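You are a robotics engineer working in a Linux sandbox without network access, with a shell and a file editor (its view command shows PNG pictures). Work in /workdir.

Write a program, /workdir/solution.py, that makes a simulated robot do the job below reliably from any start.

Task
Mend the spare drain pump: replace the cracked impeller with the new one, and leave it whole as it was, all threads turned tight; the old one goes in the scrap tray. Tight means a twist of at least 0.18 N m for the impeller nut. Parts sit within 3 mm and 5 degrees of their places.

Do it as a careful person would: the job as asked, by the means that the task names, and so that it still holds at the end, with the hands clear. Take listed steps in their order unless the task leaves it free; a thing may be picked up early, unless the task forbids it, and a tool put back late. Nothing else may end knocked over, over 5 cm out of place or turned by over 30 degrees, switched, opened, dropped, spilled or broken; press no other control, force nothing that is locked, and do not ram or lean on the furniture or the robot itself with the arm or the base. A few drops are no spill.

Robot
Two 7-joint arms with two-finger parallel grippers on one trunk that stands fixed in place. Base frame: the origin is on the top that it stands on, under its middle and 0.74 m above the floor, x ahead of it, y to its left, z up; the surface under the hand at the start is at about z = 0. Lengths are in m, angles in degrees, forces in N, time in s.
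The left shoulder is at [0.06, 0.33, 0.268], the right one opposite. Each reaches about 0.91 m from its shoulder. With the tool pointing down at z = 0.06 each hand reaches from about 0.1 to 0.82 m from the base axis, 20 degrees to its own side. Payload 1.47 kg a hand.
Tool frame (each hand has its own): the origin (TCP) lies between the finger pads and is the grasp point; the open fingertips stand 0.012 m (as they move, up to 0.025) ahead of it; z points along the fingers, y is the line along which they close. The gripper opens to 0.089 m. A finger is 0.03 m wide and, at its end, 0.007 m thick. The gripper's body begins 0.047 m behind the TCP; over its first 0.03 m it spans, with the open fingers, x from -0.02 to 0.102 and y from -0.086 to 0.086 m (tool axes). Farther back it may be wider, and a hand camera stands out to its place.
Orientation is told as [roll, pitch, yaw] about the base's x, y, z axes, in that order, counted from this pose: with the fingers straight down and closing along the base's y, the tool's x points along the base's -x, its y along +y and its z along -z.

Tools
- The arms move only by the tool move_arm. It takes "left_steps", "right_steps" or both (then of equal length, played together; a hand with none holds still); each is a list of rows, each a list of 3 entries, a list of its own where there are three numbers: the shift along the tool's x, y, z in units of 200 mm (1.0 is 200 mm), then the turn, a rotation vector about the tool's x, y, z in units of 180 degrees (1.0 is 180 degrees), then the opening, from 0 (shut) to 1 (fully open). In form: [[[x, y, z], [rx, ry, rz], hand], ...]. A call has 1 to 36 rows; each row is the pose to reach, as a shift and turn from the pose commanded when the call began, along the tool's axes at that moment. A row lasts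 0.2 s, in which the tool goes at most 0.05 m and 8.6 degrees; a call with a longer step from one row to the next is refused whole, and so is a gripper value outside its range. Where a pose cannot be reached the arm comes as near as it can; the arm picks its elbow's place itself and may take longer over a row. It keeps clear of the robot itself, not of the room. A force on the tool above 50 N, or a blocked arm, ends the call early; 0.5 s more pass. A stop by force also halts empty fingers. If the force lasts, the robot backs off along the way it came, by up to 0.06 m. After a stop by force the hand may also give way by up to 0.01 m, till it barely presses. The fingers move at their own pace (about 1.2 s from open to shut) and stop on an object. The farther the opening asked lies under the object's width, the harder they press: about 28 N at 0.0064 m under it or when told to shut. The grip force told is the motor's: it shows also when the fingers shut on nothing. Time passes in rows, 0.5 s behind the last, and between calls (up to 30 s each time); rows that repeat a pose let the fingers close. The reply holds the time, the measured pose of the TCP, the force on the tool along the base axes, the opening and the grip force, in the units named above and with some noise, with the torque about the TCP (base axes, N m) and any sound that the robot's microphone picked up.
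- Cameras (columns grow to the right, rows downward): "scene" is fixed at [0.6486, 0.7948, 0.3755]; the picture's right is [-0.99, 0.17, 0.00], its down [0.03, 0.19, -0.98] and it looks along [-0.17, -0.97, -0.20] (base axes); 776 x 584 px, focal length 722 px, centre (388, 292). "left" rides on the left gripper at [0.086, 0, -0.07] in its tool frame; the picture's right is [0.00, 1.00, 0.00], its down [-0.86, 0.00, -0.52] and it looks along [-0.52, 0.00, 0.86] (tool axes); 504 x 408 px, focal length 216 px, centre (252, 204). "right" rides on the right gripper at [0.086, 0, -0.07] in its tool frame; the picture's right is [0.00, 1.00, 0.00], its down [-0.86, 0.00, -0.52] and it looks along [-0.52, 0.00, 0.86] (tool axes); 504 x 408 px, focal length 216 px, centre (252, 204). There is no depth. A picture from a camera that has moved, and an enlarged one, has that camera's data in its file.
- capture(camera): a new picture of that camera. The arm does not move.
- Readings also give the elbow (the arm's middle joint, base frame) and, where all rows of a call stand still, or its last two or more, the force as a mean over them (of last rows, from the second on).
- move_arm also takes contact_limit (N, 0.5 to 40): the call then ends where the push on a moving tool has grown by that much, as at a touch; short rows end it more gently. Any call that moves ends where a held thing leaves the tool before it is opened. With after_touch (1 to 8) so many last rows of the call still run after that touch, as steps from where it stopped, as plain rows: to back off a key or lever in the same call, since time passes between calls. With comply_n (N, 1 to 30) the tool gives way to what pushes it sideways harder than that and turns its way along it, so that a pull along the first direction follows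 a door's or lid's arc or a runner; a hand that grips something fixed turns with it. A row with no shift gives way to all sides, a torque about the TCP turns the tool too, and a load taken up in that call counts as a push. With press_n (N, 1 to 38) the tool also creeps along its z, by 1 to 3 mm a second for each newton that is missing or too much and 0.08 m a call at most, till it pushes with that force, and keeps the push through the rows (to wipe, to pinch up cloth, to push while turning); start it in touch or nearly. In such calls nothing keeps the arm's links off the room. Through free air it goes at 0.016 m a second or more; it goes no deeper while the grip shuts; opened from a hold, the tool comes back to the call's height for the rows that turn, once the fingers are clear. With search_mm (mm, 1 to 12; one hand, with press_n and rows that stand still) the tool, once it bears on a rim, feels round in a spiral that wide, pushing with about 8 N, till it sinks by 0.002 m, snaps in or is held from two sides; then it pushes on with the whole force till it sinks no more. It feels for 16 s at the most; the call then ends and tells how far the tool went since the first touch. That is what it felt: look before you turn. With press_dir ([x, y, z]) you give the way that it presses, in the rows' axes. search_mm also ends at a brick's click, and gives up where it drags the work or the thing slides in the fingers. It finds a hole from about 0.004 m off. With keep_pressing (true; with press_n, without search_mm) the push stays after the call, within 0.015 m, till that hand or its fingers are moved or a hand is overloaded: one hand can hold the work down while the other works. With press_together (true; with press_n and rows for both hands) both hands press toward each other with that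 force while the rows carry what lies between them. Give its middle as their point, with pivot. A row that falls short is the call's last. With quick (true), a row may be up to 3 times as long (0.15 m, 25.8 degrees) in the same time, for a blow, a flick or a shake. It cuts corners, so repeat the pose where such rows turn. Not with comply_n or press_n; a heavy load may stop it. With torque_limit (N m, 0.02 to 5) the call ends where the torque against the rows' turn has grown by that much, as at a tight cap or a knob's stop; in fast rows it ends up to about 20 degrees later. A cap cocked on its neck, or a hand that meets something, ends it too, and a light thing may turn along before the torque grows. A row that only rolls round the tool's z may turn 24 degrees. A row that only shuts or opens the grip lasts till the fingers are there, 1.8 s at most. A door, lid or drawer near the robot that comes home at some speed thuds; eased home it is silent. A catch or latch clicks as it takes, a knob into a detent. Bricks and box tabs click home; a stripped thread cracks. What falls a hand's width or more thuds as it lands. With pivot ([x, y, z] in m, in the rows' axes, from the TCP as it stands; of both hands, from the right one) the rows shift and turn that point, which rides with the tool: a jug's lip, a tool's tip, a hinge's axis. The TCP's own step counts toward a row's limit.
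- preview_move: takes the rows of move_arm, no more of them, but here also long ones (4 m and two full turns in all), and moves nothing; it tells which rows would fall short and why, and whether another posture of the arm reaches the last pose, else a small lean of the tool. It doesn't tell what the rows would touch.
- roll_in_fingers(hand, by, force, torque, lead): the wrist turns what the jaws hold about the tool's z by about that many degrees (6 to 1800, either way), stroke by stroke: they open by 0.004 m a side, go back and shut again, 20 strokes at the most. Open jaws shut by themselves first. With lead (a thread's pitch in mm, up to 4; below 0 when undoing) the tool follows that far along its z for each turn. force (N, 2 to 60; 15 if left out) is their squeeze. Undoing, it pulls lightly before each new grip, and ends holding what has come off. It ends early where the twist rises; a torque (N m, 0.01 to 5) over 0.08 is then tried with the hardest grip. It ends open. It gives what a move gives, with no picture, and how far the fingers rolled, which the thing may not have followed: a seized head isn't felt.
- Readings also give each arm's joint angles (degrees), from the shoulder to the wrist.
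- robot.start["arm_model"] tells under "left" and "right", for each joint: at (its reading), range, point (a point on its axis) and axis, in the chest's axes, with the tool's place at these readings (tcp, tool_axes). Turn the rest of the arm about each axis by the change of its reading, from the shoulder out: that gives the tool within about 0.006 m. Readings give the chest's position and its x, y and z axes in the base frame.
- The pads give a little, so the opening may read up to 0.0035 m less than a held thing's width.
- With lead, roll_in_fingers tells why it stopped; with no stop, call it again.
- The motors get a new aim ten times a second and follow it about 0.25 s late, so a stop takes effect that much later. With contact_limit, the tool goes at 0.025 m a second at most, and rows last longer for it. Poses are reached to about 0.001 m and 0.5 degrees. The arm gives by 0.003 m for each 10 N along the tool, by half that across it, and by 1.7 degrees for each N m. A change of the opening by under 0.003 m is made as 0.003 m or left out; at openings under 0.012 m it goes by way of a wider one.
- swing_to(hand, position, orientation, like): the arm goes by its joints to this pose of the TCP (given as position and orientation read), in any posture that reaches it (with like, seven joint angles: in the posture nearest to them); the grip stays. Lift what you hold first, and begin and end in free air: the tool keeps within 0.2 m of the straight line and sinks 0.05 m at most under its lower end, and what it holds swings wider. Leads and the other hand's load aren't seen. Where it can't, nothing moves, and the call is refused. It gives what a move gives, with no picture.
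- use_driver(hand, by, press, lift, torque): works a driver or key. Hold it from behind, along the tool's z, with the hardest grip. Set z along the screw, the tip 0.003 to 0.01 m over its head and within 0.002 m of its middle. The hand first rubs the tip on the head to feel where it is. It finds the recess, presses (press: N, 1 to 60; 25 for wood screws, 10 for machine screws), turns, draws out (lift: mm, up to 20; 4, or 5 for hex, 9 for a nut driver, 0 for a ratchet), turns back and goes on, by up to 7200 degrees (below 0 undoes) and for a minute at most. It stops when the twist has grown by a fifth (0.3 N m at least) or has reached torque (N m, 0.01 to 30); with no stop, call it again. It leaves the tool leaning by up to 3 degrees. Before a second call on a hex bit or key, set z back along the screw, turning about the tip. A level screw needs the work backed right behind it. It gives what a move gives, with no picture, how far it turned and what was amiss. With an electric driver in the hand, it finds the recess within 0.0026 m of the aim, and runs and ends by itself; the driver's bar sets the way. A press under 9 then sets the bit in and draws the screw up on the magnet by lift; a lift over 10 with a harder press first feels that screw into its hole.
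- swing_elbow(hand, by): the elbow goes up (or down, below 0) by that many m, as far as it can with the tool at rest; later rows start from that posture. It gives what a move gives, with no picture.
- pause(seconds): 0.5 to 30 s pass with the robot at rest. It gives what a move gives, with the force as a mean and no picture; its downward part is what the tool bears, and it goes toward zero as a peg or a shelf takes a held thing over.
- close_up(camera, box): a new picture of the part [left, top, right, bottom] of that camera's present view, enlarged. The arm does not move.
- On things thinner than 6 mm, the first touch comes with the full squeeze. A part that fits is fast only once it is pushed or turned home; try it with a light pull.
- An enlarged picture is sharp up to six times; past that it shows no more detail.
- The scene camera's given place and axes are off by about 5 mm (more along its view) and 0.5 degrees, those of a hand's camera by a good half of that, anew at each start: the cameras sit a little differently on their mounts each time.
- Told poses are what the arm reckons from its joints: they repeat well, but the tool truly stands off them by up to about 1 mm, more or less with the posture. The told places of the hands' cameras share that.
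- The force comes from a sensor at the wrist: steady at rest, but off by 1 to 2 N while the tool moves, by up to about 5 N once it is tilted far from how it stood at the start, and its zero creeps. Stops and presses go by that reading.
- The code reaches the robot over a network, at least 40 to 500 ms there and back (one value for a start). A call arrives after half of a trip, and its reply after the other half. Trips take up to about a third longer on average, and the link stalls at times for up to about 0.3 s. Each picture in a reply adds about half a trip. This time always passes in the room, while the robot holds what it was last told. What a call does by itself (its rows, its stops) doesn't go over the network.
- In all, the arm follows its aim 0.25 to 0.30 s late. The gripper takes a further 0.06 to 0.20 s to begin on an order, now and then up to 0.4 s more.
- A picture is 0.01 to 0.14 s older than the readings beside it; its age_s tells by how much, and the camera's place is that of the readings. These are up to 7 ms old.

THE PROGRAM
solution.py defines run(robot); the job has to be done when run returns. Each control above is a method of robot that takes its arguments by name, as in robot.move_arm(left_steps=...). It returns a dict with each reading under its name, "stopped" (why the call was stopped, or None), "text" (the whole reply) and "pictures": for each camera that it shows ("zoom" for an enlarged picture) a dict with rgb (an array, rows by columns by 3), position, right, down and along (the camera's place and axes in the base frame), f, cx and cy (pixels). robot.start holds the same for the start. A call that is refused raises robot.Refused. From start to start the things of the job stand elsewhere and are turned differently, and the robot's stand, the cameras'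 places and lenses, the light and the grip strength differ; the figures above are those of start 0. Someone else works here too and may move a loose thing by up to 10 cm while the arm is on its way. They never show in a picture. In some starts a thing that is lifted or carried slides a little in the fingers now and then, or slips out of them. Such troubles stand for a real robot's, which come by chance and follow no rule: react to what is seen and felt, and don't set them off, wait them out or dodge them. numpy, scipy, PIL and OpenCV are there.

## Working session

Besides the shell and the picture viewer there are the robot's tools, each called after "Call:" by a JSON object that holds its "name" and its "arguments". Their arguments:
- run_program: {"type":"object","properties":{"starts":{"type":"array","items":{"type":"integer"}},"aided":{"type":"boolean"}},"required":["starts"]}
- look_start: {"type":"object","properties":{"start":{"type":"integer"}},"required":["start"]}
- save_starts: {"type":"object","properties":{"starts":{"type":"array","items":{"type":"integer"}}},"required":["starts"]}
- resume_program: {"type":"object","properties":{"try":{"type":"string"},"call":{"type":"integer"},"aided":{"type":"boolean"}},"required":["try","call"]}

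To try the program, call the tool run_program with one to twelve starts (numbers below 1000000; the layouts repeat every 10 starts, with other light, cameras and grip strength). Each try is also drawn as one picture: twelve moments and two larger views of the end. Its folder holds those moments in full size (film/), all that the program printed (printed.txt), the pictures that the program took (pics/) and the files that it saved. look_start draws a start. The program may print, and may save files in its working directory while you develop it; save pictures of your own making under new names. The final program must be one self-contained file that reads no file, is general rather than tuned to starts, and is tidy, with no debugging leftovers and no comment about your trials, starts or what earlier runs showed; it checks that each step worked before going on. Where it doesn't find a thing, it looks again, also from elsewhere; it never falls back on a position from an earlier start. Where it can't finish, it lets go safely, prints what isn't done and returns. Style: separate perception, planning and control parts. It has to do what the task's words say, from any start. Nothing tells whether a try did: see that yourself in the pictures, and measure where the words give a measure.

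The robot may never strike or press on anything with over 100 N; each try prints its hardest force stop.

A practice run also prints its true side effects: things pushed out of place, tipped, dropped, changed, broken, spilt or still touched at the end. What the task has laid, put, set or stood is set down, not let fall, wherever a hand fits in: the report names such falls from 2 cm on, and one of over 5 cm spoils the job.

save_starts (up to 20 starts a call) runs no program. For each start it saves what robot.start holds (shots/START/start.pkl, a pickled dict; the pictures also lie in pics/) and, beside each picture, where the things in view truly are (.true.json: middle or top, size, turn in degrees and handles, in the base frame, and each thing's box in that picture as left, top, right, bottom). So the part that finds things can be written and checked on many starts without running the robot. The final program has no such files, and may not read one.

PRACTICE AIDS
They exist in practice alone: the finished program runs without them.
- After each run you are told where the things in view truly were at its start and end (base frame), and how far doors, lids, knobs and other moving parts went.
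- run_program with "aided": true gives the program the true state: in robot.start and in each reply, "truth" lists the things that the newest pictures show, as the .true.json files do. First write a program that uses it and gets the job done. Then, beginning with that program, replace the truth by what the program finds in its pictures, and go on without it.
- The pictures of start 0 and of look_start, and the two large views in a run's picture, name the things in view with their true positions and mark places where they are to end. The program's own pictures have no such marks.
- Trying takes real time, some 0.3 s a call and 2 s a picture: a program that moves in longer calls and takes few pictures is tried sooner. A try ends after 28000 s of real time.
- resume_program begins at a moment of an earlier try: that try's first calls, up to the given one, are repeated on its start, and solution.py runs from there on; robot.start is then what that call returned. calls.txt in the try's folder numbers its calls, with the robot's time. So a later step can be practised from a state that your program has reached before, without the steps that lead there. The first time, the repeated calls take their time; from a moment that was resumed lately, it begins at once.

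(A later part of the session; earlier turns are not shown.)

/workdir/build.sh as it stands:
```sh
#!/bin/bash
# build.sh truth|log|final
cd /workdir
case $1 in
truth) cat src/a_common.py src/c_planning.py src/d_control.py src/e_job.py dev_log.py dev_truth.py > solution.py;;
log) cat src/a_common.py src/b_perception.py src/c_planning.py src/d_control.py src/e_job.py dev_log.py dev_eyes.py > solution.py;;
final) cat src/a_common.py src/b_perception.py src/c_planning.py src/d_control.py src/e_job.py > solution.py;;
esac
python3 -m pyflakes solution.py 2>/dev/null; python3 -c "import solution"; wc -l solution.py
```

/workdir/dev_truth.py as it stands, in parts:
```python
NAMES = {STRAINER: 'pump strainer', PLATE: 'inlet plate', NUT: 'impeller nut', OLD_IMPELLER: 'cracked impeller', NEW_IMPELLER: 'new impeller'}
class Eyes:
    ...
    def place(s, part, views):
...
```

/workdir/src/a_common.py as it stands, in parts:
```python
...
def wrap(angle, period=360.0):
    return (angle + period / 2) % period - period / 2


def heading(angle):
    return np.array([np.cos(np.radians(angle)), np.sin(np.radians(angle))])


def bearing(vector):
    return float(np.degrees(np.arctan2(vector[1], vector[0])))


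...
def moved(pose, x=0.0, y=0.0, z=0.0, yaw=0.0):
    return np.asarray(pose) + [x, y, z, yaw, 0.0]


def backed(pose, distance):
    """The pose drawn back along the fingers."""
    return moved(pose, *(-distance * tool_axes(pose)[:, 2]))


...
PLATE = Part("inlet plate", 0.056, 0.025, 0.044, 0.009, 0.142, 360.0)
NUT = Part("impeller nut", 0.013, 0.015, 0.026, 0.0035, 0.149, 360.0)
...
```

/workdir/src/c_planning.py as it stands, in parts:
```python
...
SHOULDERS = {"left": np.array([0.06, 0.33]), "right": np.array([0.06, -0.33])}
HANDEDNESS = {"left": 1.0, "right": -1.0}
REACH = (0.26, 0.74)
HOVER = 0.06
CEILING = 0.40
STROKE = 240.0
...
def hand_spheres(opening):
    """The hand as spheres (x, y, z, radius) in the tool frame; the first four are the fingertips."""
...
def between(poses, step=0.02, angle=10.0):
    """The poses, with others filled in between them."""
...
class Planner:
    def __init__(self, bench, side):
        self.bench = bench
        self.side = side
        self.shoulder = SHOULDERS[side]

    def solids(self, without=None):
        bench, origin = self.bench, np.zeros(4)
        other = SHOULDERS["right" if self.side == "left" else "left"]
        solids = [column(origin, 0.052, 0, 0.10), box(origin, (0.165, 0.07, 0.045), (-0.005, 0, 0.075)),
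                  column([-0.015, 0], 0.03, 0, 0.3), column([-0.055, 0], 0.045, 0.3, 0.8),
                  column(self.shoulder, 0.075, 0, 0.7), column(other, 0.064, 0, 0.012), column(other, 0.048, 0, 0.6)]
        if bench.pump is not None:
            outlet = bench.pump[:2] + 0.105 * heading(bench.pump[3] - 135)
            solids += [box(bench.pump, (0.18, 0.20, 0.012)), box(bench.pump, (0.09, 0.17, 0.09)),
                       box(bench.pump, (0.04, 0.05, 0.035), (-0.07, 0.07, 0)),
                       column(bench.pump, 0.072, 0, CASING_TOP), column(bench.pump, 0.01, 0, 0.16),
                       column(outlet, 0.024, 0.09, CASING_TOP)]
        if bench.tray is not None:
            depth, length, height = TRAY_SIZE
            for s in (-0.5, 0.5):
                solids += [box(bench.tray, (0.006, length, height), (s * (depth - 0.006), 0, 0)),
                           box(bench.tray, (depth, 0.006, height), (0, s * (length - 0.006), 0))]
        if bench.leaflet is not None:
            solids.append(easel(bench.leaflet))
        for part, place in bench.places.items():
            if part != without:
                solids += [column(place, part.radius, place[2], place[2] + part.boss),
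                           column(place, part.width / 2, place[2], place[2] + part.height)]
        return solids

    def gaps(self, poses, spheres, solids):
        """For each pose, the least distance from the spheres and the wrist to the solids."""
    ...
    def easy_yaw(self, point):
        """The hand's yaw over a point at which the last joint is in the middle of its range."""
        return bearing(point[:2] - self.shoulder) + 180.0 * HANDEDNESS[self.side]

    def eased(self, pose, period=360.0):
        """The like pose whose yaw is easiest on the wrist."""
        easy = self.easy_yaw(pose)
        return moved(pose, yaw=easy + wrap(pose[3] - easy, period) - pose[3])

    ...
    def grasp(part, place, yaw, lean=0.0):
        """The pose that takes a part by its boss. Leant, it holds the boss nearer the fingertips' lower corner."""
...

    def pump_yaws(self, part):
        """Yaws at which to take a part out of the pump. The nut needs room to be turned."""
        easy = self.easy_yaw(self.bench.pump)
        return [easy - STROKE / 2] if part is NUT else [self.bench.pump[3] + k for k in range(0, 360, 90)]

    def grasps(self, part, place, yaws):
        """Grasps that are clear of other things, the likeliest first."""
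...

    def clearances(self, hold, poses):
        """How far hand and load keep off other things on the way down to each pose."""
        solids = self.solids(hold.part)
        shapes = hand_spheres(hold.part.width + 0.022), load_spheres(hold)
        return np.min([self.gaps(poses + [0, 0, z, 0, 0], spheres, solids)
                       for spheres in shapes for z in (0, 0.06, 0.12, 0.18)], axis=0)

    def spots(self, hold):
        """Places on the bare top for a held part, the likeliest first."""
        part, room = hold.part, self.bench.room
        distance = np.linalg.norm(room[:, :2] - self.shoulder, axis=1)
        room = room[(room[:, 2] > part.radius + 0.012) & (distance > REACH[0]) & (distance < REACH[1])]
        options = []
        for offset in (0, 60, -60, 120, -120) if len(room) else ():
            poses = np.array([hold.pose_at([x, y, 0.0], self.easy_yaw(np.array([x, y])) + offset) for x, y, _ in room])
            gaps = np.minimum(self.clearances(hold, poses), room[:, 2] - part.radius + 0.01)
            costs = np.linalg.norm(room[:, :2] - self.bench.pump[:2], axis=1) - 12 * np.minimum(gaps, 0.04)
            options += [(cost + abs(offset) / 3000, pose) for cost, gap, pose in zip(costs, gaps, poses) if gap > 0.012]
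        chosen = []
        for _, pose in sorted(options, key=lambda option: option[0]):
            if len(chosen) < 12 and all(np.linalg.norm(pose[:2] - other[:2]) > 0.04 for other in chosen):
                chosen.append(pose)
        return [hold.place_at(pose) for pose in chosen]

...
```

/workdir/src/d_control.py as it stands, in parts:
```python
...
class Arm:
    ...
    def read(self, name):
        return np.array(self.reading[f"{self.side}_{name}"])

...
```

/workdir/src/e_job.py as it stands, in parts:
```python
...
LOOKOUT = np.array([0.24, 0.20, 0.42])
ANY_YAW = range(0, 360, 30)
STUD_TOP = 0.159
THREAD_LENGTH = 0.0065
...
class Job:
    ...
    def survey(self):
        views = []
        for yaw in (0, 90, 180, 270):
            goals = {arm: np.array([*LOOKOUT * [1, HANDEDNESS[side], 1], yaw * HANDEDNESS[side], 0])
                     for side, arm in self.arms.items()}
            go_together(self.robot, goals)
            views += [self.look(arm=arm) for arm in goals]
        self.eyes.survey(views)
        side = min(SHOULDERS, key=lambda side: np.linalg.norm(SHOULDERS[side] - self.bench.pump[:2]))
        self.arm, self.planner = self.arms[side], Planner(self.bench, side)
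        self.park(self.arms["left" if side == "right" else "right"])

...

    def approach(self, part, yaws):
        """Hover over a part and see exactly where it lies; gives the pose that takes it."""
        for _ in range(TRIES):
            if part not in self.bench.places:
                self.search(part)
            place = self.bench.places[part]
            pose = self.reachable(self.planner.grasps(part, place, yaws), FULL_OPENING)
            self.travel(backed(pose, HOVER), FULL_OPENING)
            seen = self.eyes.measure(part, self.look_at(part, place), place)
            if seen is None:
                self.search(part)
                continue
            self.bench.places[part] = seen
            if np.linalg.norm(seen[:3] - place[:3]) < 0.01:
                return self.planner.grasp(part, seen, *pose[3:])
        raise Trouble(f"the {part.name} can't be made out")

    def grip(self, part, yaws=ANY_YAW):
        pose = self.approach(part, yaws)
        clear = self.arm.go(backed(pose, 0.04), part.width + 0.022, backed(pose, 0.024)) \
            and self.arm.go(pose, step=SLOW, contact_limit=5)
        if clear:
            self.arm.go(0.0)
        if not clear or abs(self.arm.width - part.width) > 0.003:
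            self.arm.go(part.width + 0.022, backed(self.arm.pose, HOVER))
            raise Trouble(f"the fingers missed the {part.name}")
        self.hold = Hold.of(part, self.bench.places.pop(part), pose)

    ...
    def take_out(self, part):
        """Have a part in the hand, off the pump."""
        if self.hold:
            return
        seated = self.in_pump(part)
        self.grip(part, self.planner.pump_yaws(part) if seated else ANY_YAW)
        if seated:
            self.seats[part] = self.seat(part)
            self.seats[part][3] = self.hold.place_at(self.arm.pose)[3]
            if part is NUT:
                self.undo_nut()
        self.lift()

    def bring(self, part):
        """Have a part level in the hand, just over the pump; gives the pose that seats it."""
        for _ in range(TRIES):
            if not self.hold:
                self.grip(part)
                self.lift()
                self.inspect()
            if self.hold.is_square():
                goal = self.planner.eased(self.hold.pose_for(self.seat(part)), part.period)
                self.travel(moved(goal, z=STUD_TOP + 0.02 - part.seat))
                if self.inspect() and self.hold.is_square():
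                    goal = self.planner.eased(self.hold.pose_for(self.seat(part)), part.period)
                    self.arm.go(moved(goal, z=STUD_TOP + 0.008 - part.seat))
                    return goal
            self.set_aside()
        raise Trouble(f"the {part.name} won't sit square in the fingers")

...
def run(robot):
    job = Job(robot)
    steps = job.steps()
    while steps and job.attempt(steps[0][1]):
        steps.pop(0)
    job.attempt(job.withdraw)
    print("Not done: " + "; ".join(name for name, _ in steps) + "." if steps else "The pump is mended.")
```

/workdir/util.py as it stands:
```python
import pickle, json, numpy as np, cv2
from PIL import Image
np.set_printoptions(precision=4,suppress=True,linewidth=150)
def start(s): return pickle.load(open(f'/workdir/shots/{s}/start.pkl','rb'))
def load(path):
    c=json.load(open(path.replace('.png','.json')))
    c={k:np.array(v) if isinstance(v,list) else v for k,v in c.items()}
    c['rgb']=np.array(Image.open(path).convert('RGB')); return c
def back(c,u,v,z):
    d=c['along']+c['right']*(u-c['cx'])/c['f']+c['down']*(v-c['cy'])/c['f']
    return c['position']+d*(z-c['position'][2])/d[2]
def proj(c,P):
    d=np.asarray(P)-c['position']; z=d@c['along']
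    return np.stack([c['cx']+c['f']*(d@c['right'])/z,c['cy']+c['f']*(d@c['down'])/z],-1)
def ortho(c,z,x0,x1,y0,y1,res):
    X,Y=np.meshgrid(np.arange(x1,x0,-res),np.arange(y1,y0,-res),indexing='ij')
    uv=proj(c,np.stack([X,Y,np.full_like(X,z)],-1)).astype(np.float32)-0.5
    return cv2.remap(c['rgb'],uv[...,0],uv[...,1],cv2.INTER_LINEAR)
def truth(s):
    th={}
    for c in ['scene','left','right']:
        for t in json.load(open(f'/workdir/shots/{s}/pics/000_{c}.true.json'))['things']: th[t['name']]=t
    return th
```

```bash
cd /workdir; cat > mock.py <<'EOF'
import sys, numpy as np, time, os
from scipy.spatial.transform import Rotation as R
import util, solution as S
class Refused(Exception): pass
class Mock:
    Refused=Refused
    def __init__(s,n):
        st=util.start(n); th=util.truth(n); s.th=th; s.t=0
        s.p={h:np.array(st[h+'_position']) for h in('left','right')}
        s.R={h:R.from_euler('xyz',st[h+'_orientation'],degrees=True).as_matrix()@S.FINGERS_DOWN for h in s.p}
        s.w={h:0.0887 for h in s.p}; s.held=None; s.F=np.zeros(3); s.Tz=0; s.turns=6.3
        c=th['pump strainer']['centre']; y=th['pump strainer']['yaw']-90; s.c=np.array(c[:2])
        s.parts={p:np.array([c[0],c[1],p.seat,y]) for p in (S.STRAINER,S.PLATE,S.NUT,S.OLD_IMPELLER)}
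        t=th['new impeller']; s.parts[S.NEW_IMPELLER]=np.array([*t['centre'][:2],0,t['yaw']-90])
        s.start=s.reply(); s.start['truth']=s.truth()
    def truth(s):
        out=[s.th[k] for k in ('scrap tray inside','drain pump leaflet')]
        for p,v in s.parts.items():
            c=v[:3]+[0,0,p.height/2]
            if p is S.PLATE: c[:2]+=0.0045*S.heading(v[3])
            out.append(dict(name=S.NAMES[p],centre=[round(float(a),3) for a in c],yaw=round(S.wrap(v[3]+90)),tilt=0,foot_top_z=[]))
        return out
    def reply(s,stopped=None):
        r=dict(time_s=round(s.t,1),stopped=stopped,text='',pictures={})
        for h in s.p:
            r[h+'_position']=[round(float(a),4) for a in s.p[h]]; r[h+'_orientation']=[round(float(a),1) for a in R.from_matrix(s.R[h]@S.FINGERS_DOWN).as_euler('xyz',degrees=True)]
            r[h+'_wrist_force']=list(s.F); r[h+'_ft_torque']=[0,0,s.Tz]; r[h+'_opening']=s.w[h]; r[h+'_joint angles']=[]; r[h+'_elbow']=[0,0,0]
        return r
    def move_arm(s,**kw):
        s.F=np.zeros(3); s.Tz=0; s.t+=0.8
        for h in s.p:
            rows=kw.get(h+'_steps')
            if not rows: continue
            assert len(rows)<=36
            p0,R0=s.p[h].copy(),s.R[h].copy()
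            for sh,rv,g in rows:
                p=p0+R0@np.array(sh)*0.2; Rn=R0@R.from_rotvec(np.array(rv)*np.pi).as_matrix()
                d=R.from_matrix(s.R[h].T@Rn).as_rotvec(degrees=True); dp=np.linalg.norm(p-s.p[h])
                roll=dp<1e-4 and np.hypot(*d[:2])<0.2
                if dp>0.05 or np.linalg.norm(d)>(24 if roll else 8.6): raise Refused(f'step {dp} {d}')
                s.t+=0.2
                stop=None
                if s.held:
                    part,off,dy=s.held; pl=p+Rn@off; inp=np.linalg.norm(pl[:2]-s.c)<0.003
                    floor=part.seat if inp else 0
                    if part is S.NUT and inp and pl[2]<0.16:
                        if s.turns>0 or d[2]>1: s.turns+=d[2]/360
                        floor=part.seat+0.001*min(6.3,6.3-s.turns)
                        if s.turns>0.1 and pl[2]>floor+0.001: s.F[2]=-5
                        if s.turns>6.3 and d[2]>0: s.Tz=0.3; stop='torque' if 'torque_limit' in kw else None
                    if pl[2]<floor or 'press_n' in kw:
                        p=p+[0,0,floor-pl[2]]; pl[2]=floor
                        if 'contact_limit' in kw: stop='touch'
                    s.parts[part]=np.array([*pl,S.bearing(Rn[:,1])-90+dy])
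                s.p[h],s.R[h]=p,Rn
                w=g*0.0887
                if s.held and w>s.held[0].width: s.held=None
                if not s.held and w<0.01:
                    for part,v in s.parts.items():
                        if np.linalg.norm(p+Rn[:,2]*0.024-v[:3]-[0,0,part.boss])<0.009: s.held=(part,Rn.T@(v[:3]-p),v[3]-S.bearing(Rn[:,1])+90)
                s.w[h]=s.held[0].width if s.held else w
                if stop: return s.reply(stop)
        return s.reply()
    def preview_move(s,**kw): return dict(text='every row is in reach')
    def swing_elbow(s,**kw): return s.reply()
    def capture(s,camera): r=s.reply(); r['pictures']={camera:{}}; r['truth']=s.truth(); return r
    def close_up(s,camera,box): r=s.reply(); r['pictures']={'zoom':{}}; r['truth']=s.truth(); return r
os.chdir('/tmp')
for n in map(int,sys.argv[1:]):
    t=time.time(); m=Mock(n); S.run(m); print('robot time',m.t,'cpu',time.time()-t)
EOF
python3 mock.py 3 > /tmp/m.txt; grep -E "===|Trouble|REFUSED|mended|Not done|robot time" /tmp/m.txt | cut -c1-200; grep -E "grip<|release" /tmp/m.txt | cut -c1-130 | awk 'NR%2==0' | head -40
```

```text
=== survey call 0 t 0
=== sight_strainer call 16 t 22.0
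=== strainer_off call 25 t 39.2
=== sight_plate call 39 t 57.8
=== plate_off call 47 t 71.4
Trouble: the fingers missed the inlet plate.
Trouble: the fingers missed the inlet plate.
Trouble: the fingers missed the inlet plate.
Trouble: the fingers missed the inlet plate.
Trouble: the fingers missed the inlet plate.
=== withdraw call 82 t 111.4
Not done: take off the inlet plate; take off the nut; put the cracked impeller in the scrap tray; fit the new impeller; tighten the nut; put back the inlet plate; put back the strainer.
robot time 113.20000000000047 cpu 2.116640329360962
 30 45.6 l grip<take_out<strainer_off 6 contact=5 p 0.13 0.08 0.2021 o 0.0 0.0 90.0 F 0.0 0.0 0.0 Tz 0 w 0.062 q ez 0 |  
 39 57.8 l release<set_down<set_aside 3 p 0.325 0.3 0.1181 o 0.0 0.0 173.6 F 0.0 0.0 0.0 Tz 0 w 0.062 q ez 0 |  
 52 78.6 l grip<take_out<plate_off 6 contact=5 p 0.1305 0.08 0.1737 o 0.0 0.0 0.0 F 0.0 0.0 0.0 Tz 0 w 0.066 q ez 0 |  
 54 81.0 l grip<take_out<plate_off 3 p 0.1305 0.08 0.2336 o 0.0 0.0 0.0 F 0.0 0.0 0.0 Tz 0 w 0.066 q ez 0 |  
 59 86.2 l grip<take_out<plate_off 6 contact=5 p 0.1305 0.08 0.1736 o 0.0 0.0 0.0 F 0.0 0.0 0.0 Tz 0 w 0.066 q ez 0 |  
 61 88.6 l grip<take_out<plate_off 3 p 0.1305 0.08 0.2337 o 0.0 0.0 0.0 F 0.0 0.0 0.0 Tz 0 w 0.066 q ez 0 |  
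 66 93.8 l grip<take_out<plate_off 6 contact=5 p 0.1305 0.08 0.1736 o 0.0 0.0 0.0 F 0.0 0.0 0.0 Tz 0 w 0.066 q ez 0 |  
 68 96.2 l grip<take_out<plate_off 3 p 0.1305 0.08 0.2337 o 0.0 0.0 0.0 F 0.0 0.0 0.0 Tz 0 w 0.066 q ez 0 |  
 73 101.4 l grip<take_out<plate_off 6 contact=5 p 0.1305 0.08 0.1736 o 0.0 0.0 0.0 F 0.0 0.0 0.0 Tz 0 w 0.066 q ez 0 |  
 75 103.8 l grip<take_out<plate_off 3 p 0.1305 0.08 0.2337 o 0.0 0.0 0.0 F 0.0 0.0 0.0 Tz 0 w 0.066 q ez 0 |  
 80 109.0 l grip<take_out<plate_off 6 contact=5 p 0.1305 0.08 0.1737 o 0.0 0.0 0.0 F 0.0 0.0 0.0 Tz 0 w 0.066 q ez 0 |  
 82 111.4 l grip<take_out<plate_off 3 p 0.1305 0.08 0.2336 o 0.0 0.0 0.0 F 0.0 0.0 0.0 Tz 0 w 0.066 q ez 0 |  
```

```bash
cd /workdir; sed -i 's/if np.linalg.norm(p+Rn\[:,2\]\*0.024-v\[:3\]-\[0,0,part.boss\])<0.009: s.held/if not s.held and np.linalg.norm(p+Rn[:,2]*0.024-v[:3]-[0,0,part.boss])<0.0085: s.held/' mock.py; for n in 3 0 8; do python3 mock.py $n > /tmp/m.txt; grep -E "Trouble|REFUSED|mended|Not done|robot time" /tmp/m.txt | cut -c1-200; grep -E " grip<.*contact|lower<set" /tmp/m.txt | awk '{print $4,$8,$9,$10,$12,$13,$14}' ; done
```

```text
Trouble: no pose for it is in reach.
Trouble: no pose for it is in reach.
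Trouble: no pose for it is in reach.
Trouble: no pose for it is in reach.
Trouble: no pose for it is in reach.
Not done: put the cracked impeller in the scrap tray; fit the new impeller; tighten the nut; put back the inlet plate; put back the strainer.
robot time 129.4000000000006 cpu 6.584043264389038
grip<take_out<strainer_off 0.13 0.08 0.2021 0.0 0.0 90.0
lower<set_down<set_aside 0.325 0.3 0.0581 0.0 0.0 173.5
grip<take_out<plate_off 0.1305 0.08 0.1737 0.0 0.0 0.0
lower<set_down<set_aside 0.2942 0.1049 0.0317 0.0 0.0 136.2
grip<take_out<nut_off 0.13 0.08 0.1776 0.0 0.0 -14.3
lower<set_down<set_aside 0.2051 -0.24 0.0265 0.0 0.0 104.3
Trouble: no pose for it is in reach.
Trouble: no pose for it is in reach.
Trouble: no pose for it is in reach.
Trouble: no pose for it is in reach.
Trouble: no pose for it is in reach.
Not done: put the cracked impeller in the scrap tray; fit the new impeller; tighten the nut; put back the inlet plate; put back the strainer.
robot time 113.80000000000058 cpu 6.952962875366211
grip<take_out<strainer_off 0.42 -0.13 0.2021 0.0 0.0 -180.0
lower<set_down<set_aside 0.415 -0.341 0.0581 0.0 0.0 178.3
grip<take_out<plate_off 0.4195 -0.13 0.1737 0.0 0.0 -180.0
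lower<set_down<set_aside 0.535 0.1833 0.0317 0.0 0.0 -132.8
grip<take_out<nut_off 0.4201 -0.13 0.1776 0.0 0.0 89.0
lower<set_down<set_aside 0.58 -0.1611 0.0265 0.0 0.0 -162.0
Trouble: no pose for it is in reach.
Trouble: no pose for it is in reach.
Trouble: no pose for it is in reach.
Trouble: no pose for it is in reach.
Trouble: no pose for it is in reach.
Not done: put the cracked impeller in the scrap tray; fit the new impeller; tighten the nut; put back the inlet plate; put back the strainer.
robot time 125.20000000000067 cpu 6.1525797843933105
grip<take_out<strainer_off 0.13 0.03 0.2021 0.0 0.0 90.0
lower<set_down<set_aside 0.34 0.165 0.0581 0.0 0.0 149.5
grip<take_out<plate_off 0.1305 0.03 0.1737 0.0 0.0 -0.0
lower<set_down<set_aside 0.3098 0.0154 0.0317 0.0 0.0 128.5
grip<take_out<nut_off 0.13 0.03 0.1776 0.0 0.0 -16.9
lower<set_down<set_aside -0.0499 -0.225 0.0265 0.0 0.0 78.8
```

```bash
cd /workdir; python3 - <<'EOF'
s=open('/workdir/src/c_planning.py').read()
s=s.replace('''        self.shoulder = SHOULDERS[side]

    def solids(self, without=None):
        bench, origin = self.bench, np.zeros(4)
        other = SHOULDERS["right" if self.side == "left" else "left"]
''','''        self.shoulder = SHOULDERS[side]
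        self.other_shoulder = SHOULDERS[OTHER[side]]

    def solids(self, without=None, with_pump=True):
        bench, origin, other = self.bench, np.zeros(4), self.other_shoulder
''')
s=s.replace("        if bench.pump is not None:\n","        if with_pump:\n")
s=s.replace('HANDEDNESS = {"left": 1.0, "right": -1.0}\n','HANDEDNESS = {"left": 1.0, "right": -1.0}\nOTHER = {"left": "right", "right": "left"}\n')
a=s.index('    def pump_yaws'); b=s.index('    def clearances')
s=s[:a]+'''    def grasps(self, part, place):
        """Grasps that are clear of other things, the likeliest first. The nut in the pump needs room to be turned."""
        in_pump = np.linalg.norm(place[:2] - self.bench.pump[:2]) < 0.06 and place[2] > 0.1
        spheres, solids = hand_spheres(part.width + 0.022), self.solids(part, not in_pump)
        if in_pump and part is NUT:
            return [self.grasp(part, place, self.easy_yaw(place) - STROKE / 2)]
        found = []
        for lean in (0,) if in_pump else (0, 12, -12, 20, -20, 28, -28):
            for yaw in place[3] + np.arange(0, 360, 30):
                pose = self.eased(self.grasp(part, place, yaw, lean))
                way = between([pose, backed(pose, HOVER), moved(backed(pose, HOVER), z=0.2)])
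                gap = min(self.gaps(way, spheres[4:], solids).min(), self.gaps(way, spheres, solids).min() + 0.01)
                if gap > 0.005:
                    cost = abs(lean) / 6 + abs(pose[3] - self.easy_yaw(pose)) / 150 - 100 * min(gap, 0.04)
                    if part is PLATE:
                        cost += abs(wrap(yaw + 180 - place[3])) / 100
                    found.append((cost, pose))
        return [pose for _, pose in sorted(found, key=lambda item: item[0])]

'''+s[b:]
s=s.replace('''            costs = np.linalg.norm(room[:, :2] - self.bench.pump[:2], axis=1) - 12 * np.minimum(gaps, 0.04)
            options += [(cost + abs(offset) / 3000, pose) for cost, gap, pose in zip(costs, gaps, poses) if gap > 0.012]
''','''            costs = away + abs(offset) / 3000 - 12 * np.minimum(gaps, 0.04)
            options += [(cost, pose) for cost, gap, pose in zip(costs, gaps, poses) if gap > 0.012]
''')
s=s.replace('''        options = []
        for offset in (0, 60''','''        away = np.linalg.norm(room[:, :2] - self.bench.pump[:2], axis=1) \\
            + 2 * np.maximum(0.4 - np.linalg.norm(room[:, :2] - self.other_shoulder, axis=1), 0)
        options = []
        for offset in (0, 60''')
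open('/workdir/src/c_planning.py','w').write(s)
s=open('/workdir/src/e_job.py').read()
s=s.replace("def approach(self, part, yaws):","def approach(self, part):").replace("self.planner.grasps(part, place, yaws)","self.planner.grasps(part, place)")
s=s.replace("def grip(self, part, yaws=ANY_YAW):\n        pose = self.approach(part, yaws)","def grip(self, part):\n        pose = self.approach(part)")
s=s.replace("self.grip(part, self.planner.pump_yaws(part) if seated else ANY_YAW)","self.grip(part)").replace("ANY_YAW = range(0, 360, 30)\n","")
s=s.replace('self.arms["left" if side == "right" else "right"]','self.arms[OTHER[side]]')
open('/workdir/src/e_job.py','w').write(s)
EOF
./build.sh truth; for n in 3 0 8; do python3 mock.py $n > /tmp/m.txt; grep -E "Trouble|REFUSED|mended|Not done|robot time" /tmp/m.txt | cut -c1-200; grep -E " grip<.*contact|lower<set" /tmp/m.txt | awk '{print $4,$8,$9,$10,$12,$13,$14}' ; done
```

```text
1007 solution.py
   REFUSED move_arm run_down_nut<fit_nut<_attempt step 0.0011866844869798387 [-0.  0. 20.]
Trouble: step 0.0011866844869798387 [-0.  0. 20.].
   REFUSED move_arm run_down_nut<fit_nut<_attempt step 0.0010600000000000331 [-0.  0. 20.]
Trouble: step 0.0010600000000000331 [-0.  0. 20.].
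   REFUSED move_arm run_down_nut<fit_nut<_attempt step 0.0009600000000000164 [-0.  0. 20.]
Trouble: step 0.0009600000000000164 [-0.  0. 20.].
   REFUSED move_arm run_down_nut<fit_nut<_attempt step 0.0009600000000000164 [-0.  0. 20.]
Trouble: step 0.0009600000000000164 [-0.  0. 20.].
   REFUSED move_arm run_down_nut<fit_nut<_attempt step 0.0009600000000000164 [-0.  0. 20.]
Trouble: step 0.0009600000000000164 [-0.  0. 20.].
Not done: tighten the nut; put back the inlet plate; put back the strainer.
robot time 255.39999999999696 cpu 11.340065240859985
grip<take_out<strainer_off 0.13 0.08 0.2021 0.0 0.0 120.0
lower<set_down<set_aside 0.325 0.3 0.0581 0.0 0.0 173.5
grip<take_out<plate_off 0.1305 0.08 0.1737 0.0 0.0 0.0
lower<set_down<set_aside 0.2942 0.1049 0.0317 0.0 0.0 136.2
grip<take_out<nut_off 0.13 0.08 0.1776 0.0 0.0 -14.3
lower<set_down<set_aside 0.46 0.285 0.0265 0.0 0.0 173.6
grip<take_out<scrap_impeller 0.13 0.0801 0.1658 0.0 0.0 60.0
lower<set_down<scrap_impeller 0.2009 -0.1 0.0408 0.0 0.0 138.2
grip<bring<fit 0.046 -0.2287 0.043 0.0 -12.0 -89.0
lower<set_down<set_aside 0.5349 0.3453 0.043 0.0 -12.0 -178.2
grip<bring<fit 0.536 0.345 0.0408 -0.0 0.0 -178.2
grip<bring<fit_nut 0.46 0.2851 0.0281 -0.0 0.0 157.9
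lower<set_down<set_aside 0.4599 0.2849 0.0281 0.0 0.0 173.6
   REFUSED move_arm run_down_nut<fit_nut<_attempt step 0.001186484740061139 [ 0.  0. 20.]
Trouble: step 0.001186484740061139 [ 0.  0. 20.].
   REFUSED move_arm run_down_nut<fit_nut<_attempt step 0.0010599999999999776 [ 0.  0. 20.]
Trouble: step 0.0010599999999999776 [ 0.  0. 20.].
   REFUSED move_arm run_down_nut<fit_nut<_attempt step 0.0009599999999999886 [ 0.  0. 20.]
Trouble: step 0.0009599999999999886 [ 0.  0. 20.].
   REFUSED move_arm run_down_nut<fit_nut<_attempt step 0.0009599999999999886 [ 0.  0. 20.]
Trouble: step 0.0009599999999999886 [ 0.  0. 20.].
   REFUSED move_arm run_down_nut<fit_nut<_attempt step 0.0009599999999999886 [ 0.  0. 20.]
Trouble: step 0.0009599999999999886 [ 0.  0. 20.].
Not done: tighten the nut; put back the inlet plate; put back the strainer.
robot time 204.3999999999987 cpu 10.453191995620728
grip<take_out<strainer_off 0.42 -0.13 0.2021 0.0 0.0 -150.0
lower<set_down<set_aside 0.415 -0.341 0.0581 0.0 0.0 178.3
grip<take_out<plate_off 0.4195 -0.13 0.1737 0.0 0.0 -180.0
lower<set_down<set_aside 0.535 0.1833 0.0317 0.0 0.0 -132.8
grip<take_out<nut_off 0.4201 -0.13 0.1776 0.0 0.0 89.0
lower<set_down<set_aside 0.58 -0.1611 0.0265 0.0 0.0 -162.0
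grip<take_out<scrap_impeller 0.42 -0.13 0.1658 0.0 0.0 -150.0
lower<set_down<scrap_impeller 0.374 0.104 0.0408 0.0 0.0 -125.9
grip<bring<fit 0.531 0.046 0.0409 0.0 0.0 -143.0
grip<bring<fit_nut 0.58 -0.161 0.0281 0.0 0.0 -161.1
lower<set_down<set_aside 0.58 -0.161 0.0281 0.0 0.0 -162.0
   REFUSED move_arm run_down_nut<fit_nut<_attempt step 0.0011865213299146748 [ 0.  0. 20.]
Trouble: step 0.0011865213299146748 [ 0.  0. 20.].
   REFUSED move_arm run_down_nut<fit_nut<_attempt step 0.0010599999999999776 [ 0.  0. 20.]
Trouble: step 0.0010599999999999776 [ 0.  0. 20.].
   REFUSED move_arm run_down_nut<fit_nut<_attempt step 0.0009599999999999886 [ 0.  0. 20.]
Trouble: step 0.0009599999999999886 [ 0.  0. 20.].
   REFUSED move_arm run_down_nut<fit_nut<_attempt step 0.0009599999999999886 [ 0.  0. 20.]
Trouble: step 0.0009599999999999886 [ 0.  0. 20.].
   REFUSED move_arm run_down_nut<fit_nut<_attempt step 0.0009599999999999886 [ 0.  0. 20.]
Trouble: step 0.0009599999999999886 [ 0.  0. 20.].
Not done: tighten the nut; put back the inlet plate; put back the strainer.
robot time 224.39999999999785 cpu 9.24061632156372
grip<take_out<strainer_off 0.13 0.03 0.2021 0.0 0.0 90.0
lower<set_down<set_aside 0.34 0.165 0.0581 0.0 0.0 149.5
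grip<take_out<plate_off 0.1305 0.03 0.1737 0.0 0.0 60.0
lower<set_down<set_aside 0.3103 0.0158 0.0317 0.0 0.0 128.5
grip<take_out<nut_off 0.13 0.03 0.1776 0.0 0.0 -16.9
lower<set_down<set_aside 0.49 0.1501 0.0265 0.0 0.0 157.3
grip<take_out<scrap_impeller 0.13 0.03 0.1658 0.0 0.0 180.0
lower<set_down<scrap_impeller 0.2569 -0.187 0.0408 0.0 0.0 110.9
grip<bring<fit 0.08 -0.2 0.0409 0.0 0.0 -80.0
grip<bring<fit_nut 0.49 0.15 0.0281 0.0 0.0 174.1
lower<set_down<set_aside 0.49 0.15 0.0281 0.0 0.0 157.3
```

```bash
cd /workdir; python3 - <<'EOF'
s=open('mock.py').read()
s=s.replace("dp=np.linalg.norm(p-s.p[h])","dp=np.linalg.norm(p-last); last=p.copy()").replace("            for sh,rv,g in rows:","            last=p0.copy()\n            for sh,rv,g in rows:")
open('mock.py','w').write(s)
EOF
for n in 3 0; do python3 mock.py $n > /tmp/m.txt; grep -E "Trouble|REFUSED|mended|Not done|robot time" /tmp/m.txt | cut -c1-200;  done; wc -l src/* dev*
```

```text
The pump is mended.
robot time 294.59999999999536 cpu 9.137426137924194
The pump is mended.
robot time 238.99999999999736 cpu 7.409255504608154
  130 src/a_common.py
  223 src/c_planning.py
  159 src/d_control.py
  361 src/e_job.py
   61 dev_log.py
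   73 dev_truth.py
 1007 total
```

Call:
{"name": "run_program", "arguments": {"starts": [0,3,5,8], "aided": true}}

```text
start 0: the program ran to its end; ended at 108 s after 66 calls; force stops 0; side effects: none; picture: runs/017_start0/film.png
truly, at the start (base frame, m): new impeller middle [0.531, 0.046, 0.012], turned -113.0 degrees; inlet plate middle [0.424, -0.13, 0.155], turned 90.0 degrees; pump strainer middle [0.42, -0.13, 0.168], turned 90.0 degrees; scrap tray inside top [0.374, 0.104, 0.004], turned 99.0 degrees; drain pump leaflet middle [0.177, 0.009, 0.133], turned 90.0 degrees; scrap tray middle [0.374, 0.104, 0.014], turned 99.0 degrees
truly, at the end (base frame, m): new impeller middle [0.531, 0.046, 0.012], turned -113.0 degrees; inlet plate middle [0.538, 0.189, 0.013], turned 137.0 degrees; pump strainer middle [0.414, -0.341, 0.024], turned 55.0 degrees; cracked impeller middle [0.42, -0.13, 0.137], turned 90.0 degrees; scrap tray inside top [0.374, 0.104, 0.004], turned 99.0 degrees; scrap tray middle [0.374, 0.104, 0.014], turned 99.0 degrees; drain pump leaflet middle [0.19, 0.012, 0.133], turned 87.0 degrees
15 58 17 ez 0.56 | 
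 54 88.5 r lift<take_out<plate_off 1 p 0.4197 -0.1301 0.2154 o -0.1 0.1 179.9 F -0.4 -0.1 -1.0 Tz 0.0 w 0.0439 q -28 -18 53 130 16 62 16 ez 0.56 | 
 56 96.4 r travel<set_down<set_aside 13 p 0.5341 0.1852 0.0932 o 0.1 0.2 -132.6 F -0.3 0.0 -0.9 Tz 0.0 w 0.0439 q 46 57 4 52 -4 70 1 ez 0.38 | 
      truth inlet plate [0.538, 0.189, 0.073] 137.0 tilt 0 [0.06, 0.086]
      hold [0.0008 0.0002 0.0327] 179.6 change [0.0008 0.0002 0.0006] -0.4
 58 98.9 r set_down<set_aside<plate_off 1 p 0.5347 0.1838 0.0517 o 0.1 0.2 -132.6 F -0.3 0.1 -0.9 Tz 0.0 w 0.0439 q 45 60 4 55 -4 65 2 ez 0.37 | 
 59 101.4 r lower<set_down<set_aside 8 contact=4 p 0.5346 0.1848 0.0328 o 0.0 0.3 -132.6 F -0.2 -0.2 0.1 Tz -0.02 w 0.0439 q 45 61 4 55 -4 63 2 ez 0.36 | stopped in row 8 (right hand): the force on the tool changed by as much as was asked; the commanded pose now l
 60 104.1 r release<set_down<set_aside 3 p 0.5333 0.1837 0.0902 o -0.1 -0.5 -132.6 F -0.6 -0.1 -0.2 Tz 0.01 w 0.066 q 45 58 4 52 -4 71 1 ez 0.38 | 
=== nut_off call 60 t 104.1
 61 preview right hand would fall short: row 1 (row 1: the arm is stretched; short by 0.034 m and 0.0 degrees; another posture of the arm reaches the last pose)
Trouble: no pose for it is in reach.
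 62 preview right hand would fall short: row 1 (row 1: the arm is stretched; short by 0.034 m and 0.0 degrees; another posture of the arm reaches the last pose)
Trouble: no pose for it is in reach.
 63 preview right hand would fall short: row 1 (row 1: the arm is stretched; short by 0.034 m and 0.0 degrees; another posture of the arm reaches the last pose)
Trouble: no pose for it is in reach.
 64 preview right hand would fall short: row 1 (row 1: the arm is stretched; short by 0.034 m and 0.0 degrees; another posture of the arm reaches the last pose)
Trouble: no pose for it is in reach.
 65 preview right hand would fall short: row 1 (row 1: the arm is stretched; short by 0.034 m and 0.0 degrees; another posture of the arm reaches the last pose)
Trouble: no pose for it is in reach.
=== withdraw call 65 t 104.1
 66 107.6 r withdraw<_attempt<_run_code 8 p 0.5332 0.1836 0.203 o 0.0 -0.1 -133.1 F -0.3 0.1 -0.2 Tz 0.0 w 0.066 q 46 64 4 22 -4 94 1 ez 0.35 |  right hand out of reach, approached as far as the arm can: row 3 (row 3: the arm is stretched; short by 0.021 m and 0.0 degrees)
Not done: take off the nut; put the cracked impeller in the scrap tray; fit the new impeller; tighten the nut; put back the inlet plate; put back the strainer.

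start 3: the program ran to its end; ended at 240 s after 173 calls; force stops 0; side effects: none; picture: runs/017_start3/film.png
truly, at the start (base frame, m): new impeller middle [0.046, -0.228, 0.012], turned 91.0 degrees; pump strainer middle [0.13, 0.08, 0.168], turned -90.0 degrees; scrap tray inside top [0.201, -0.1, 0.004], turned -89.0 degrees; drain pump leaflet middle [0.438, -0.05, 0.133], turned -101.0 degrees; scrap tray middle [0.201, -0.1, 0.014], turned -89.0 degrees
truly, at the end (base frame, m): new impeller middle [0.046, -0.228, 0.012], turned 91.0 degrees; inlet plate middle [0.299, 0.102, 0.013], turned 47.0 degrees; pump strainer middle [0.326, 0.3, 0.024], turned -37.0 degrees; cracked impeller middle [0.201, -0.101, 0.016], turned -11.0 degrees; scrap tray inside top [0.201, -0.1, 0.004], turned -89.0 degrees; scrap tray middle [0.201, -0.1, 0.014], turned -89.0 degrees; drain pump leaflet middle [0.438, -0.05, 0.133], turned -101.0 degrees
arm; short by 0.042 m and 37.0 degrees; no clear posture reaches the last pose from here; it does with the tool turned by [-4.0, -14.0, 2.0] degree
163 preview left hand would fall short: row 3, 4, 5 (row 3: the arm would meet the other arm; short by 0.072 m and 39.0 degrees; no clear posture reaches the last pose from here; it does with the tool turned by [-7.0, -13.0, 3.0] degrees abou
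164 preview left hand would fall short: row 2, 3, 4, 5 (row 2: the arm would meet the other arm; short by 0.01 m and 1.0 degrees; no clear posture reaches the last pose from here)
165 preview left hand would fall short: row 3, 4, 5 (row 3: the arm would meet the other arm; short by 0.069 m and 41.0 degrees; no clear posture reaches the last pose from here)
166 preview left hand would fall short: row 3, 4, 5 (row 3: the arm would meet the other arm; short by 0.046 m and 26.0 degrees; no clear posture reaches the last pose from here; it does with the tool turned by [-7.0, -12.0, 5.0] degrees abou
167 preview left hand would fall short: row 3, 4, 5 (row 3: the arm would meet the other arm; short by 0.066 m and 35.0 degrees; no clear posture reaches the last pose from here)
168 preview left hand would fall short: row 3, 4, 5 (row 3: the arm would meet the other arm; short by 0.104 m and 12.0 degrees; no clear posture reaches the last pose from here)
169 preview left hand would fall short: row 2, 3, 4 (row 2: the arm would meet the other arm; short by 0.045 m and 19.0 degrees; no clear posture reaches the last pose from here)
170 preview left hand would fall short: row 5 (row 5: the arm would meet the other arm; short by 0.028 m and 0.0 degrees; no clear posture reaches the last pose from here)
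171 preview left hand would fall short: row 3, 4, 5 (row 3: the arm would meet the other arm; short by 0.07 m and 46.0 degrees; no clear posture reaches the last pose from here; it does with the tool turned by [-5.0, -28.0, 10.0] degrees abou
172 preview left hand would fall short: row 2, 3, 4 (row 2: the arm would meet the other arm; short by 0.023 m and 11.0 degrees; no clear posture reaches the last pose from here; it does with the tool turned by [-5.0, -28.0, 10.0] degrees abo
Trouble: no pose for it is in reach.
=== withdraw call 172 t 226.3
173 239.6 l withdraw<_attempt<_run_code 8 p 0.2016 -0.1008 0.3994 o -0.1 0.0 137.8 F 0.0 0.1 0.4 Tz 0.01 w 0.0883 q -2 -9 67 92 8 92 23 ez 0.56 | 
Not done: fit the new impeller; tighten the nut; put back the inlet plate; put back the strainer.

start 5: the program ran to its end; ended at 275 s after 200 calls; force stops 0; side effects: pm impeller is still touched; picture: runs/017_start5/film.png
truly, at the start (base frame, m): new impeller middle [0.0, -0.17, 0.012], turned 152.0 degrees; inlet plate middle [0.126, 0.08, 0.155], turned -90.0 degrees; pump strainer middle [0.13, 0.08, 0.168], turned -90.0 degrees; scrap tray inside top [0.191, -0.151, 0.004], turned -102.0 degrees; drain pump leaflet middle [0.424, -0.006, 0.133], turned -83.0 degrees
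truly, at the end (base frame, m): new impeller middle [-0.001, -0.171, 0.169], turned 152.0 degrees; impeller nut middle [0.28, 0.016, 0.008], turned 50.0 degrees; pump strainer middle [0.325, 0.315, 0.024], turned -36.0 degrees; cracked impeller middle [0.191, -0.151, 0.016], turned -10.0 degrees; scrap tray inside top [0.191, -0.151, 0.004], turned -102.0 degrees; scrap tray middle [0.191, -0.151, 0.014], turned -102.0 degrees
ld meet the other arm; short by 0.136 m and 14.0 degrees; no clear posture reaches the last pose from here; it does with the tool turned by [-13.0, -7.0, 0.0] deg
190 preview left hand would fall short: row 2, 3, 4, 5, 6, 7 (row 2: the arm would meet the other arm; short by 0.128 m and 13.0 degrees; another posture of the arm reaches the last pose)
191 preview left hand would fall short: row 2, 3, 4, 5, 6, 7 (row 2: the arm would meet the other arm; short by 0.12 m and 12.0 degrees; another posture of the arm reaches the last pose)
192 preview left hand would fall short: row 1, 2, 3, 4, 5, 6, 7 (row 1: the arm would meet the other arm; short by 0.06 m and 0.0 degrees; no clear posture reaches the last pose from here; it does with the tool turned by [-13.0, -8.0, 0.0] de
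193 preview left hand would fall short: row 2, 3, 4, 5, 6, 7 (row 2: the arm would meet the other arm; short by 0.118 m and 12.0 degrees; another posture of the arm reaches the last pose)
194 preview left hand would fall short: row 2, 3, 4, 5 (row 2: the arm would meet the other arm; short by 0.026 m and 20.0 degrees; no clear posture reaches the last pose from here; it does with the tool turned by [3.0, -15.0, 0.0] degrees ab
195 preview left hand would fall short: row 2, 3, 4, 5, 6, 7 (row 2: the arm would meet the other arm; short by 0.109 m and 11.0 degrees; another posture of the arm reaches the last pose)
196 preview left hand would fall short: row 2, 3, 4 (row 2: the arm would meet the other arm; short by 0.012 m and 49.0 degrees; another posture of the arm reaches the last pose)
197 preview left hand would fall short: row 2, 3, 4 (row 2: the arm would meet the other arm; short by 0.044 m and 15.0 degrees; another posture of the arm reaches the last pose)
198 preview left hand would fall short: row 2, 3, 4, 5 (row 2: the arm would meet the other arm; short by 0.187 m and 24.0 degrees; another posture of the arm reaches the last pose)
199 preview left hand would fall short: row 2, 3, 4, 5, 6, 7 (row 2: the arm would meet the other arm; short by 0.103 m and 25.0 degrees; no clear posture reaches the last pose from here; it does with the tool turned by [-7.0, 13.0, 0.0] degr
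200 preview left hand would fall short: row 2, 3, 4, 5 (row 2: the arm would meet the other arm; short by 0.182 m and 25.0 degrees; another posture of the arm reaches the last pose)
Trouble: no pose for it is in reach.
Not done: fit the new impeller; tighten the nut; put back the inlet plate; put back the strainer.

start 8: the program ran to its end; ended at 266 s after 174 calls; force stops 0; side effects: none; picture: runs/017_start8/film.png
truly, at the start (base frame, m): new impeller middle [0.08, -0.2, 0.012], turned -50.0 degrees; pump strainer middle [0.13, 0.03, 0.168], turned -90.0 degrees; scrap tray inside top [0.257, -0.187, 0.004], turned -121.0 degrees; drain pump leaflet middle [0.476, -0.176, 0.133], turned -93.0 degrees; scrap tray middle [0.257, -0.187, 0.014], turned -121.0 degrees
truly, at the end (base frame, m): new impeller middle [0.08, -0.2, 0.012], turned -50.0 degrees; inlet plate middle [0.309, 0.011, 0.013], turned -22.0 degrees; impeller nut middle [0.49, 0.149, 0.008], turned 84.0 degrees; pump strainer middle [0.341, 0.165, 0.024], turned -30.0 degrees; cracked impeller middle [0.258, -0.187, 0.016], turned -159.0 degrees; scrap tray inside top [0.257, -0.187, 0.004], turned -121.0 degrees; drain pump leaflet middle [0.476, -0.176, 0.133], turned -93.0 degrees; scrap tray middle [0.257, -0.187, 0.014], turned -121.0 degrees
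preview left hand would fall short: row 2, 3, 4, 5 (row 2: the arm would meet the other arm; short by 0.019 m and 12.0 degrees; no clear posture reaches the last pose from here; it does with the tool turned by [-12.0, -10.0, 0.0] degrees 
166 preview left hand would fall short: row 2, 3, 4, 5 (row 2: the arm would meet the other arm; short by 0.056 m and 33.0 degrees; no clear posture reaches the last pose from here; it does with the tool turned by [-10.0, 12.0, 0.0] degrees a
167 preview left hand would fall short: row 3, 4, 5 (row 3: the arm would meet the other arm; short by 0.079 m and 21.0 degrees; no clear posture reaches the last pose from here; it does with the tool turned by [-10.0, 12.0, 0.0] degrees abou
168 preview left hand would fall short: row 3, 4, 5 (row 3: the arm would meet the other arm; short by 0.068 m and 33.0 degrees; no clear posture reaches the last pose from here; it does with the tool turned by [-12.0, 9.0, 0.0] degrees about
169 preview left hand would fall short: row 2, 3, 4 (row 2: the arm would meet the other arm; short by 0.117 m and 33.0 degrees; no clear posture reaches the last pose from here; it does with the tool turned by [-14.0, -6.0, 0.0] degrees abou
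170 preview left hand would fall short: row 2, 3, 4 (row 2: the arm would meet the other arm; short by 0.11 m and 48.0 degrees; no clear posture reaches the last pose from here; it does with the tool turned by [-15.0, -3.0, 0.0] degrees about
171 preview left hand would fall short: row 3, 4, 5 (row 3: the arm would meet the other arm; short by 0.068 m and 44.0 degrees; no clear posture reaches the last pose from here; it does with the tool turned by [-14.0, 5.0, 0.0] degrees about
172 preview left hand would fall short: row 3, 4, 5 (row 3: the arm would meet the other arm; short by 0.065 m and 42.0 degrees; no clear posture reaches the last pose from here; it does with the tool turned by [-11.0, -9.0, 3.0] degrees abou
173 preview left hand would fall short: row 3, 4, 5 (row 3: the arm would meet the other arm; short by 0.03 m and 15.0 degrees; no clear posture reaches the last pose from here; it does with the tool turned by [-14.0, -3.0, 3.0] degrees about
Trouble: no pose for it is in reach.
=== withdraw call 173 t 242.0
174 265.6 l withdraw<_attempt<_run_code 8 p 0.258 -0.1866 0.4003 o 0.1 -0.3 110.8 F 0.1 -0.1 0.1 Tz 0.0 w 0.0884 q -69 -38 101 60 39 107 -20 ez 0.49 | 
Not done: fit the new impeller; tighten the nut; put back the inlet plate; put back the strainer.
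```

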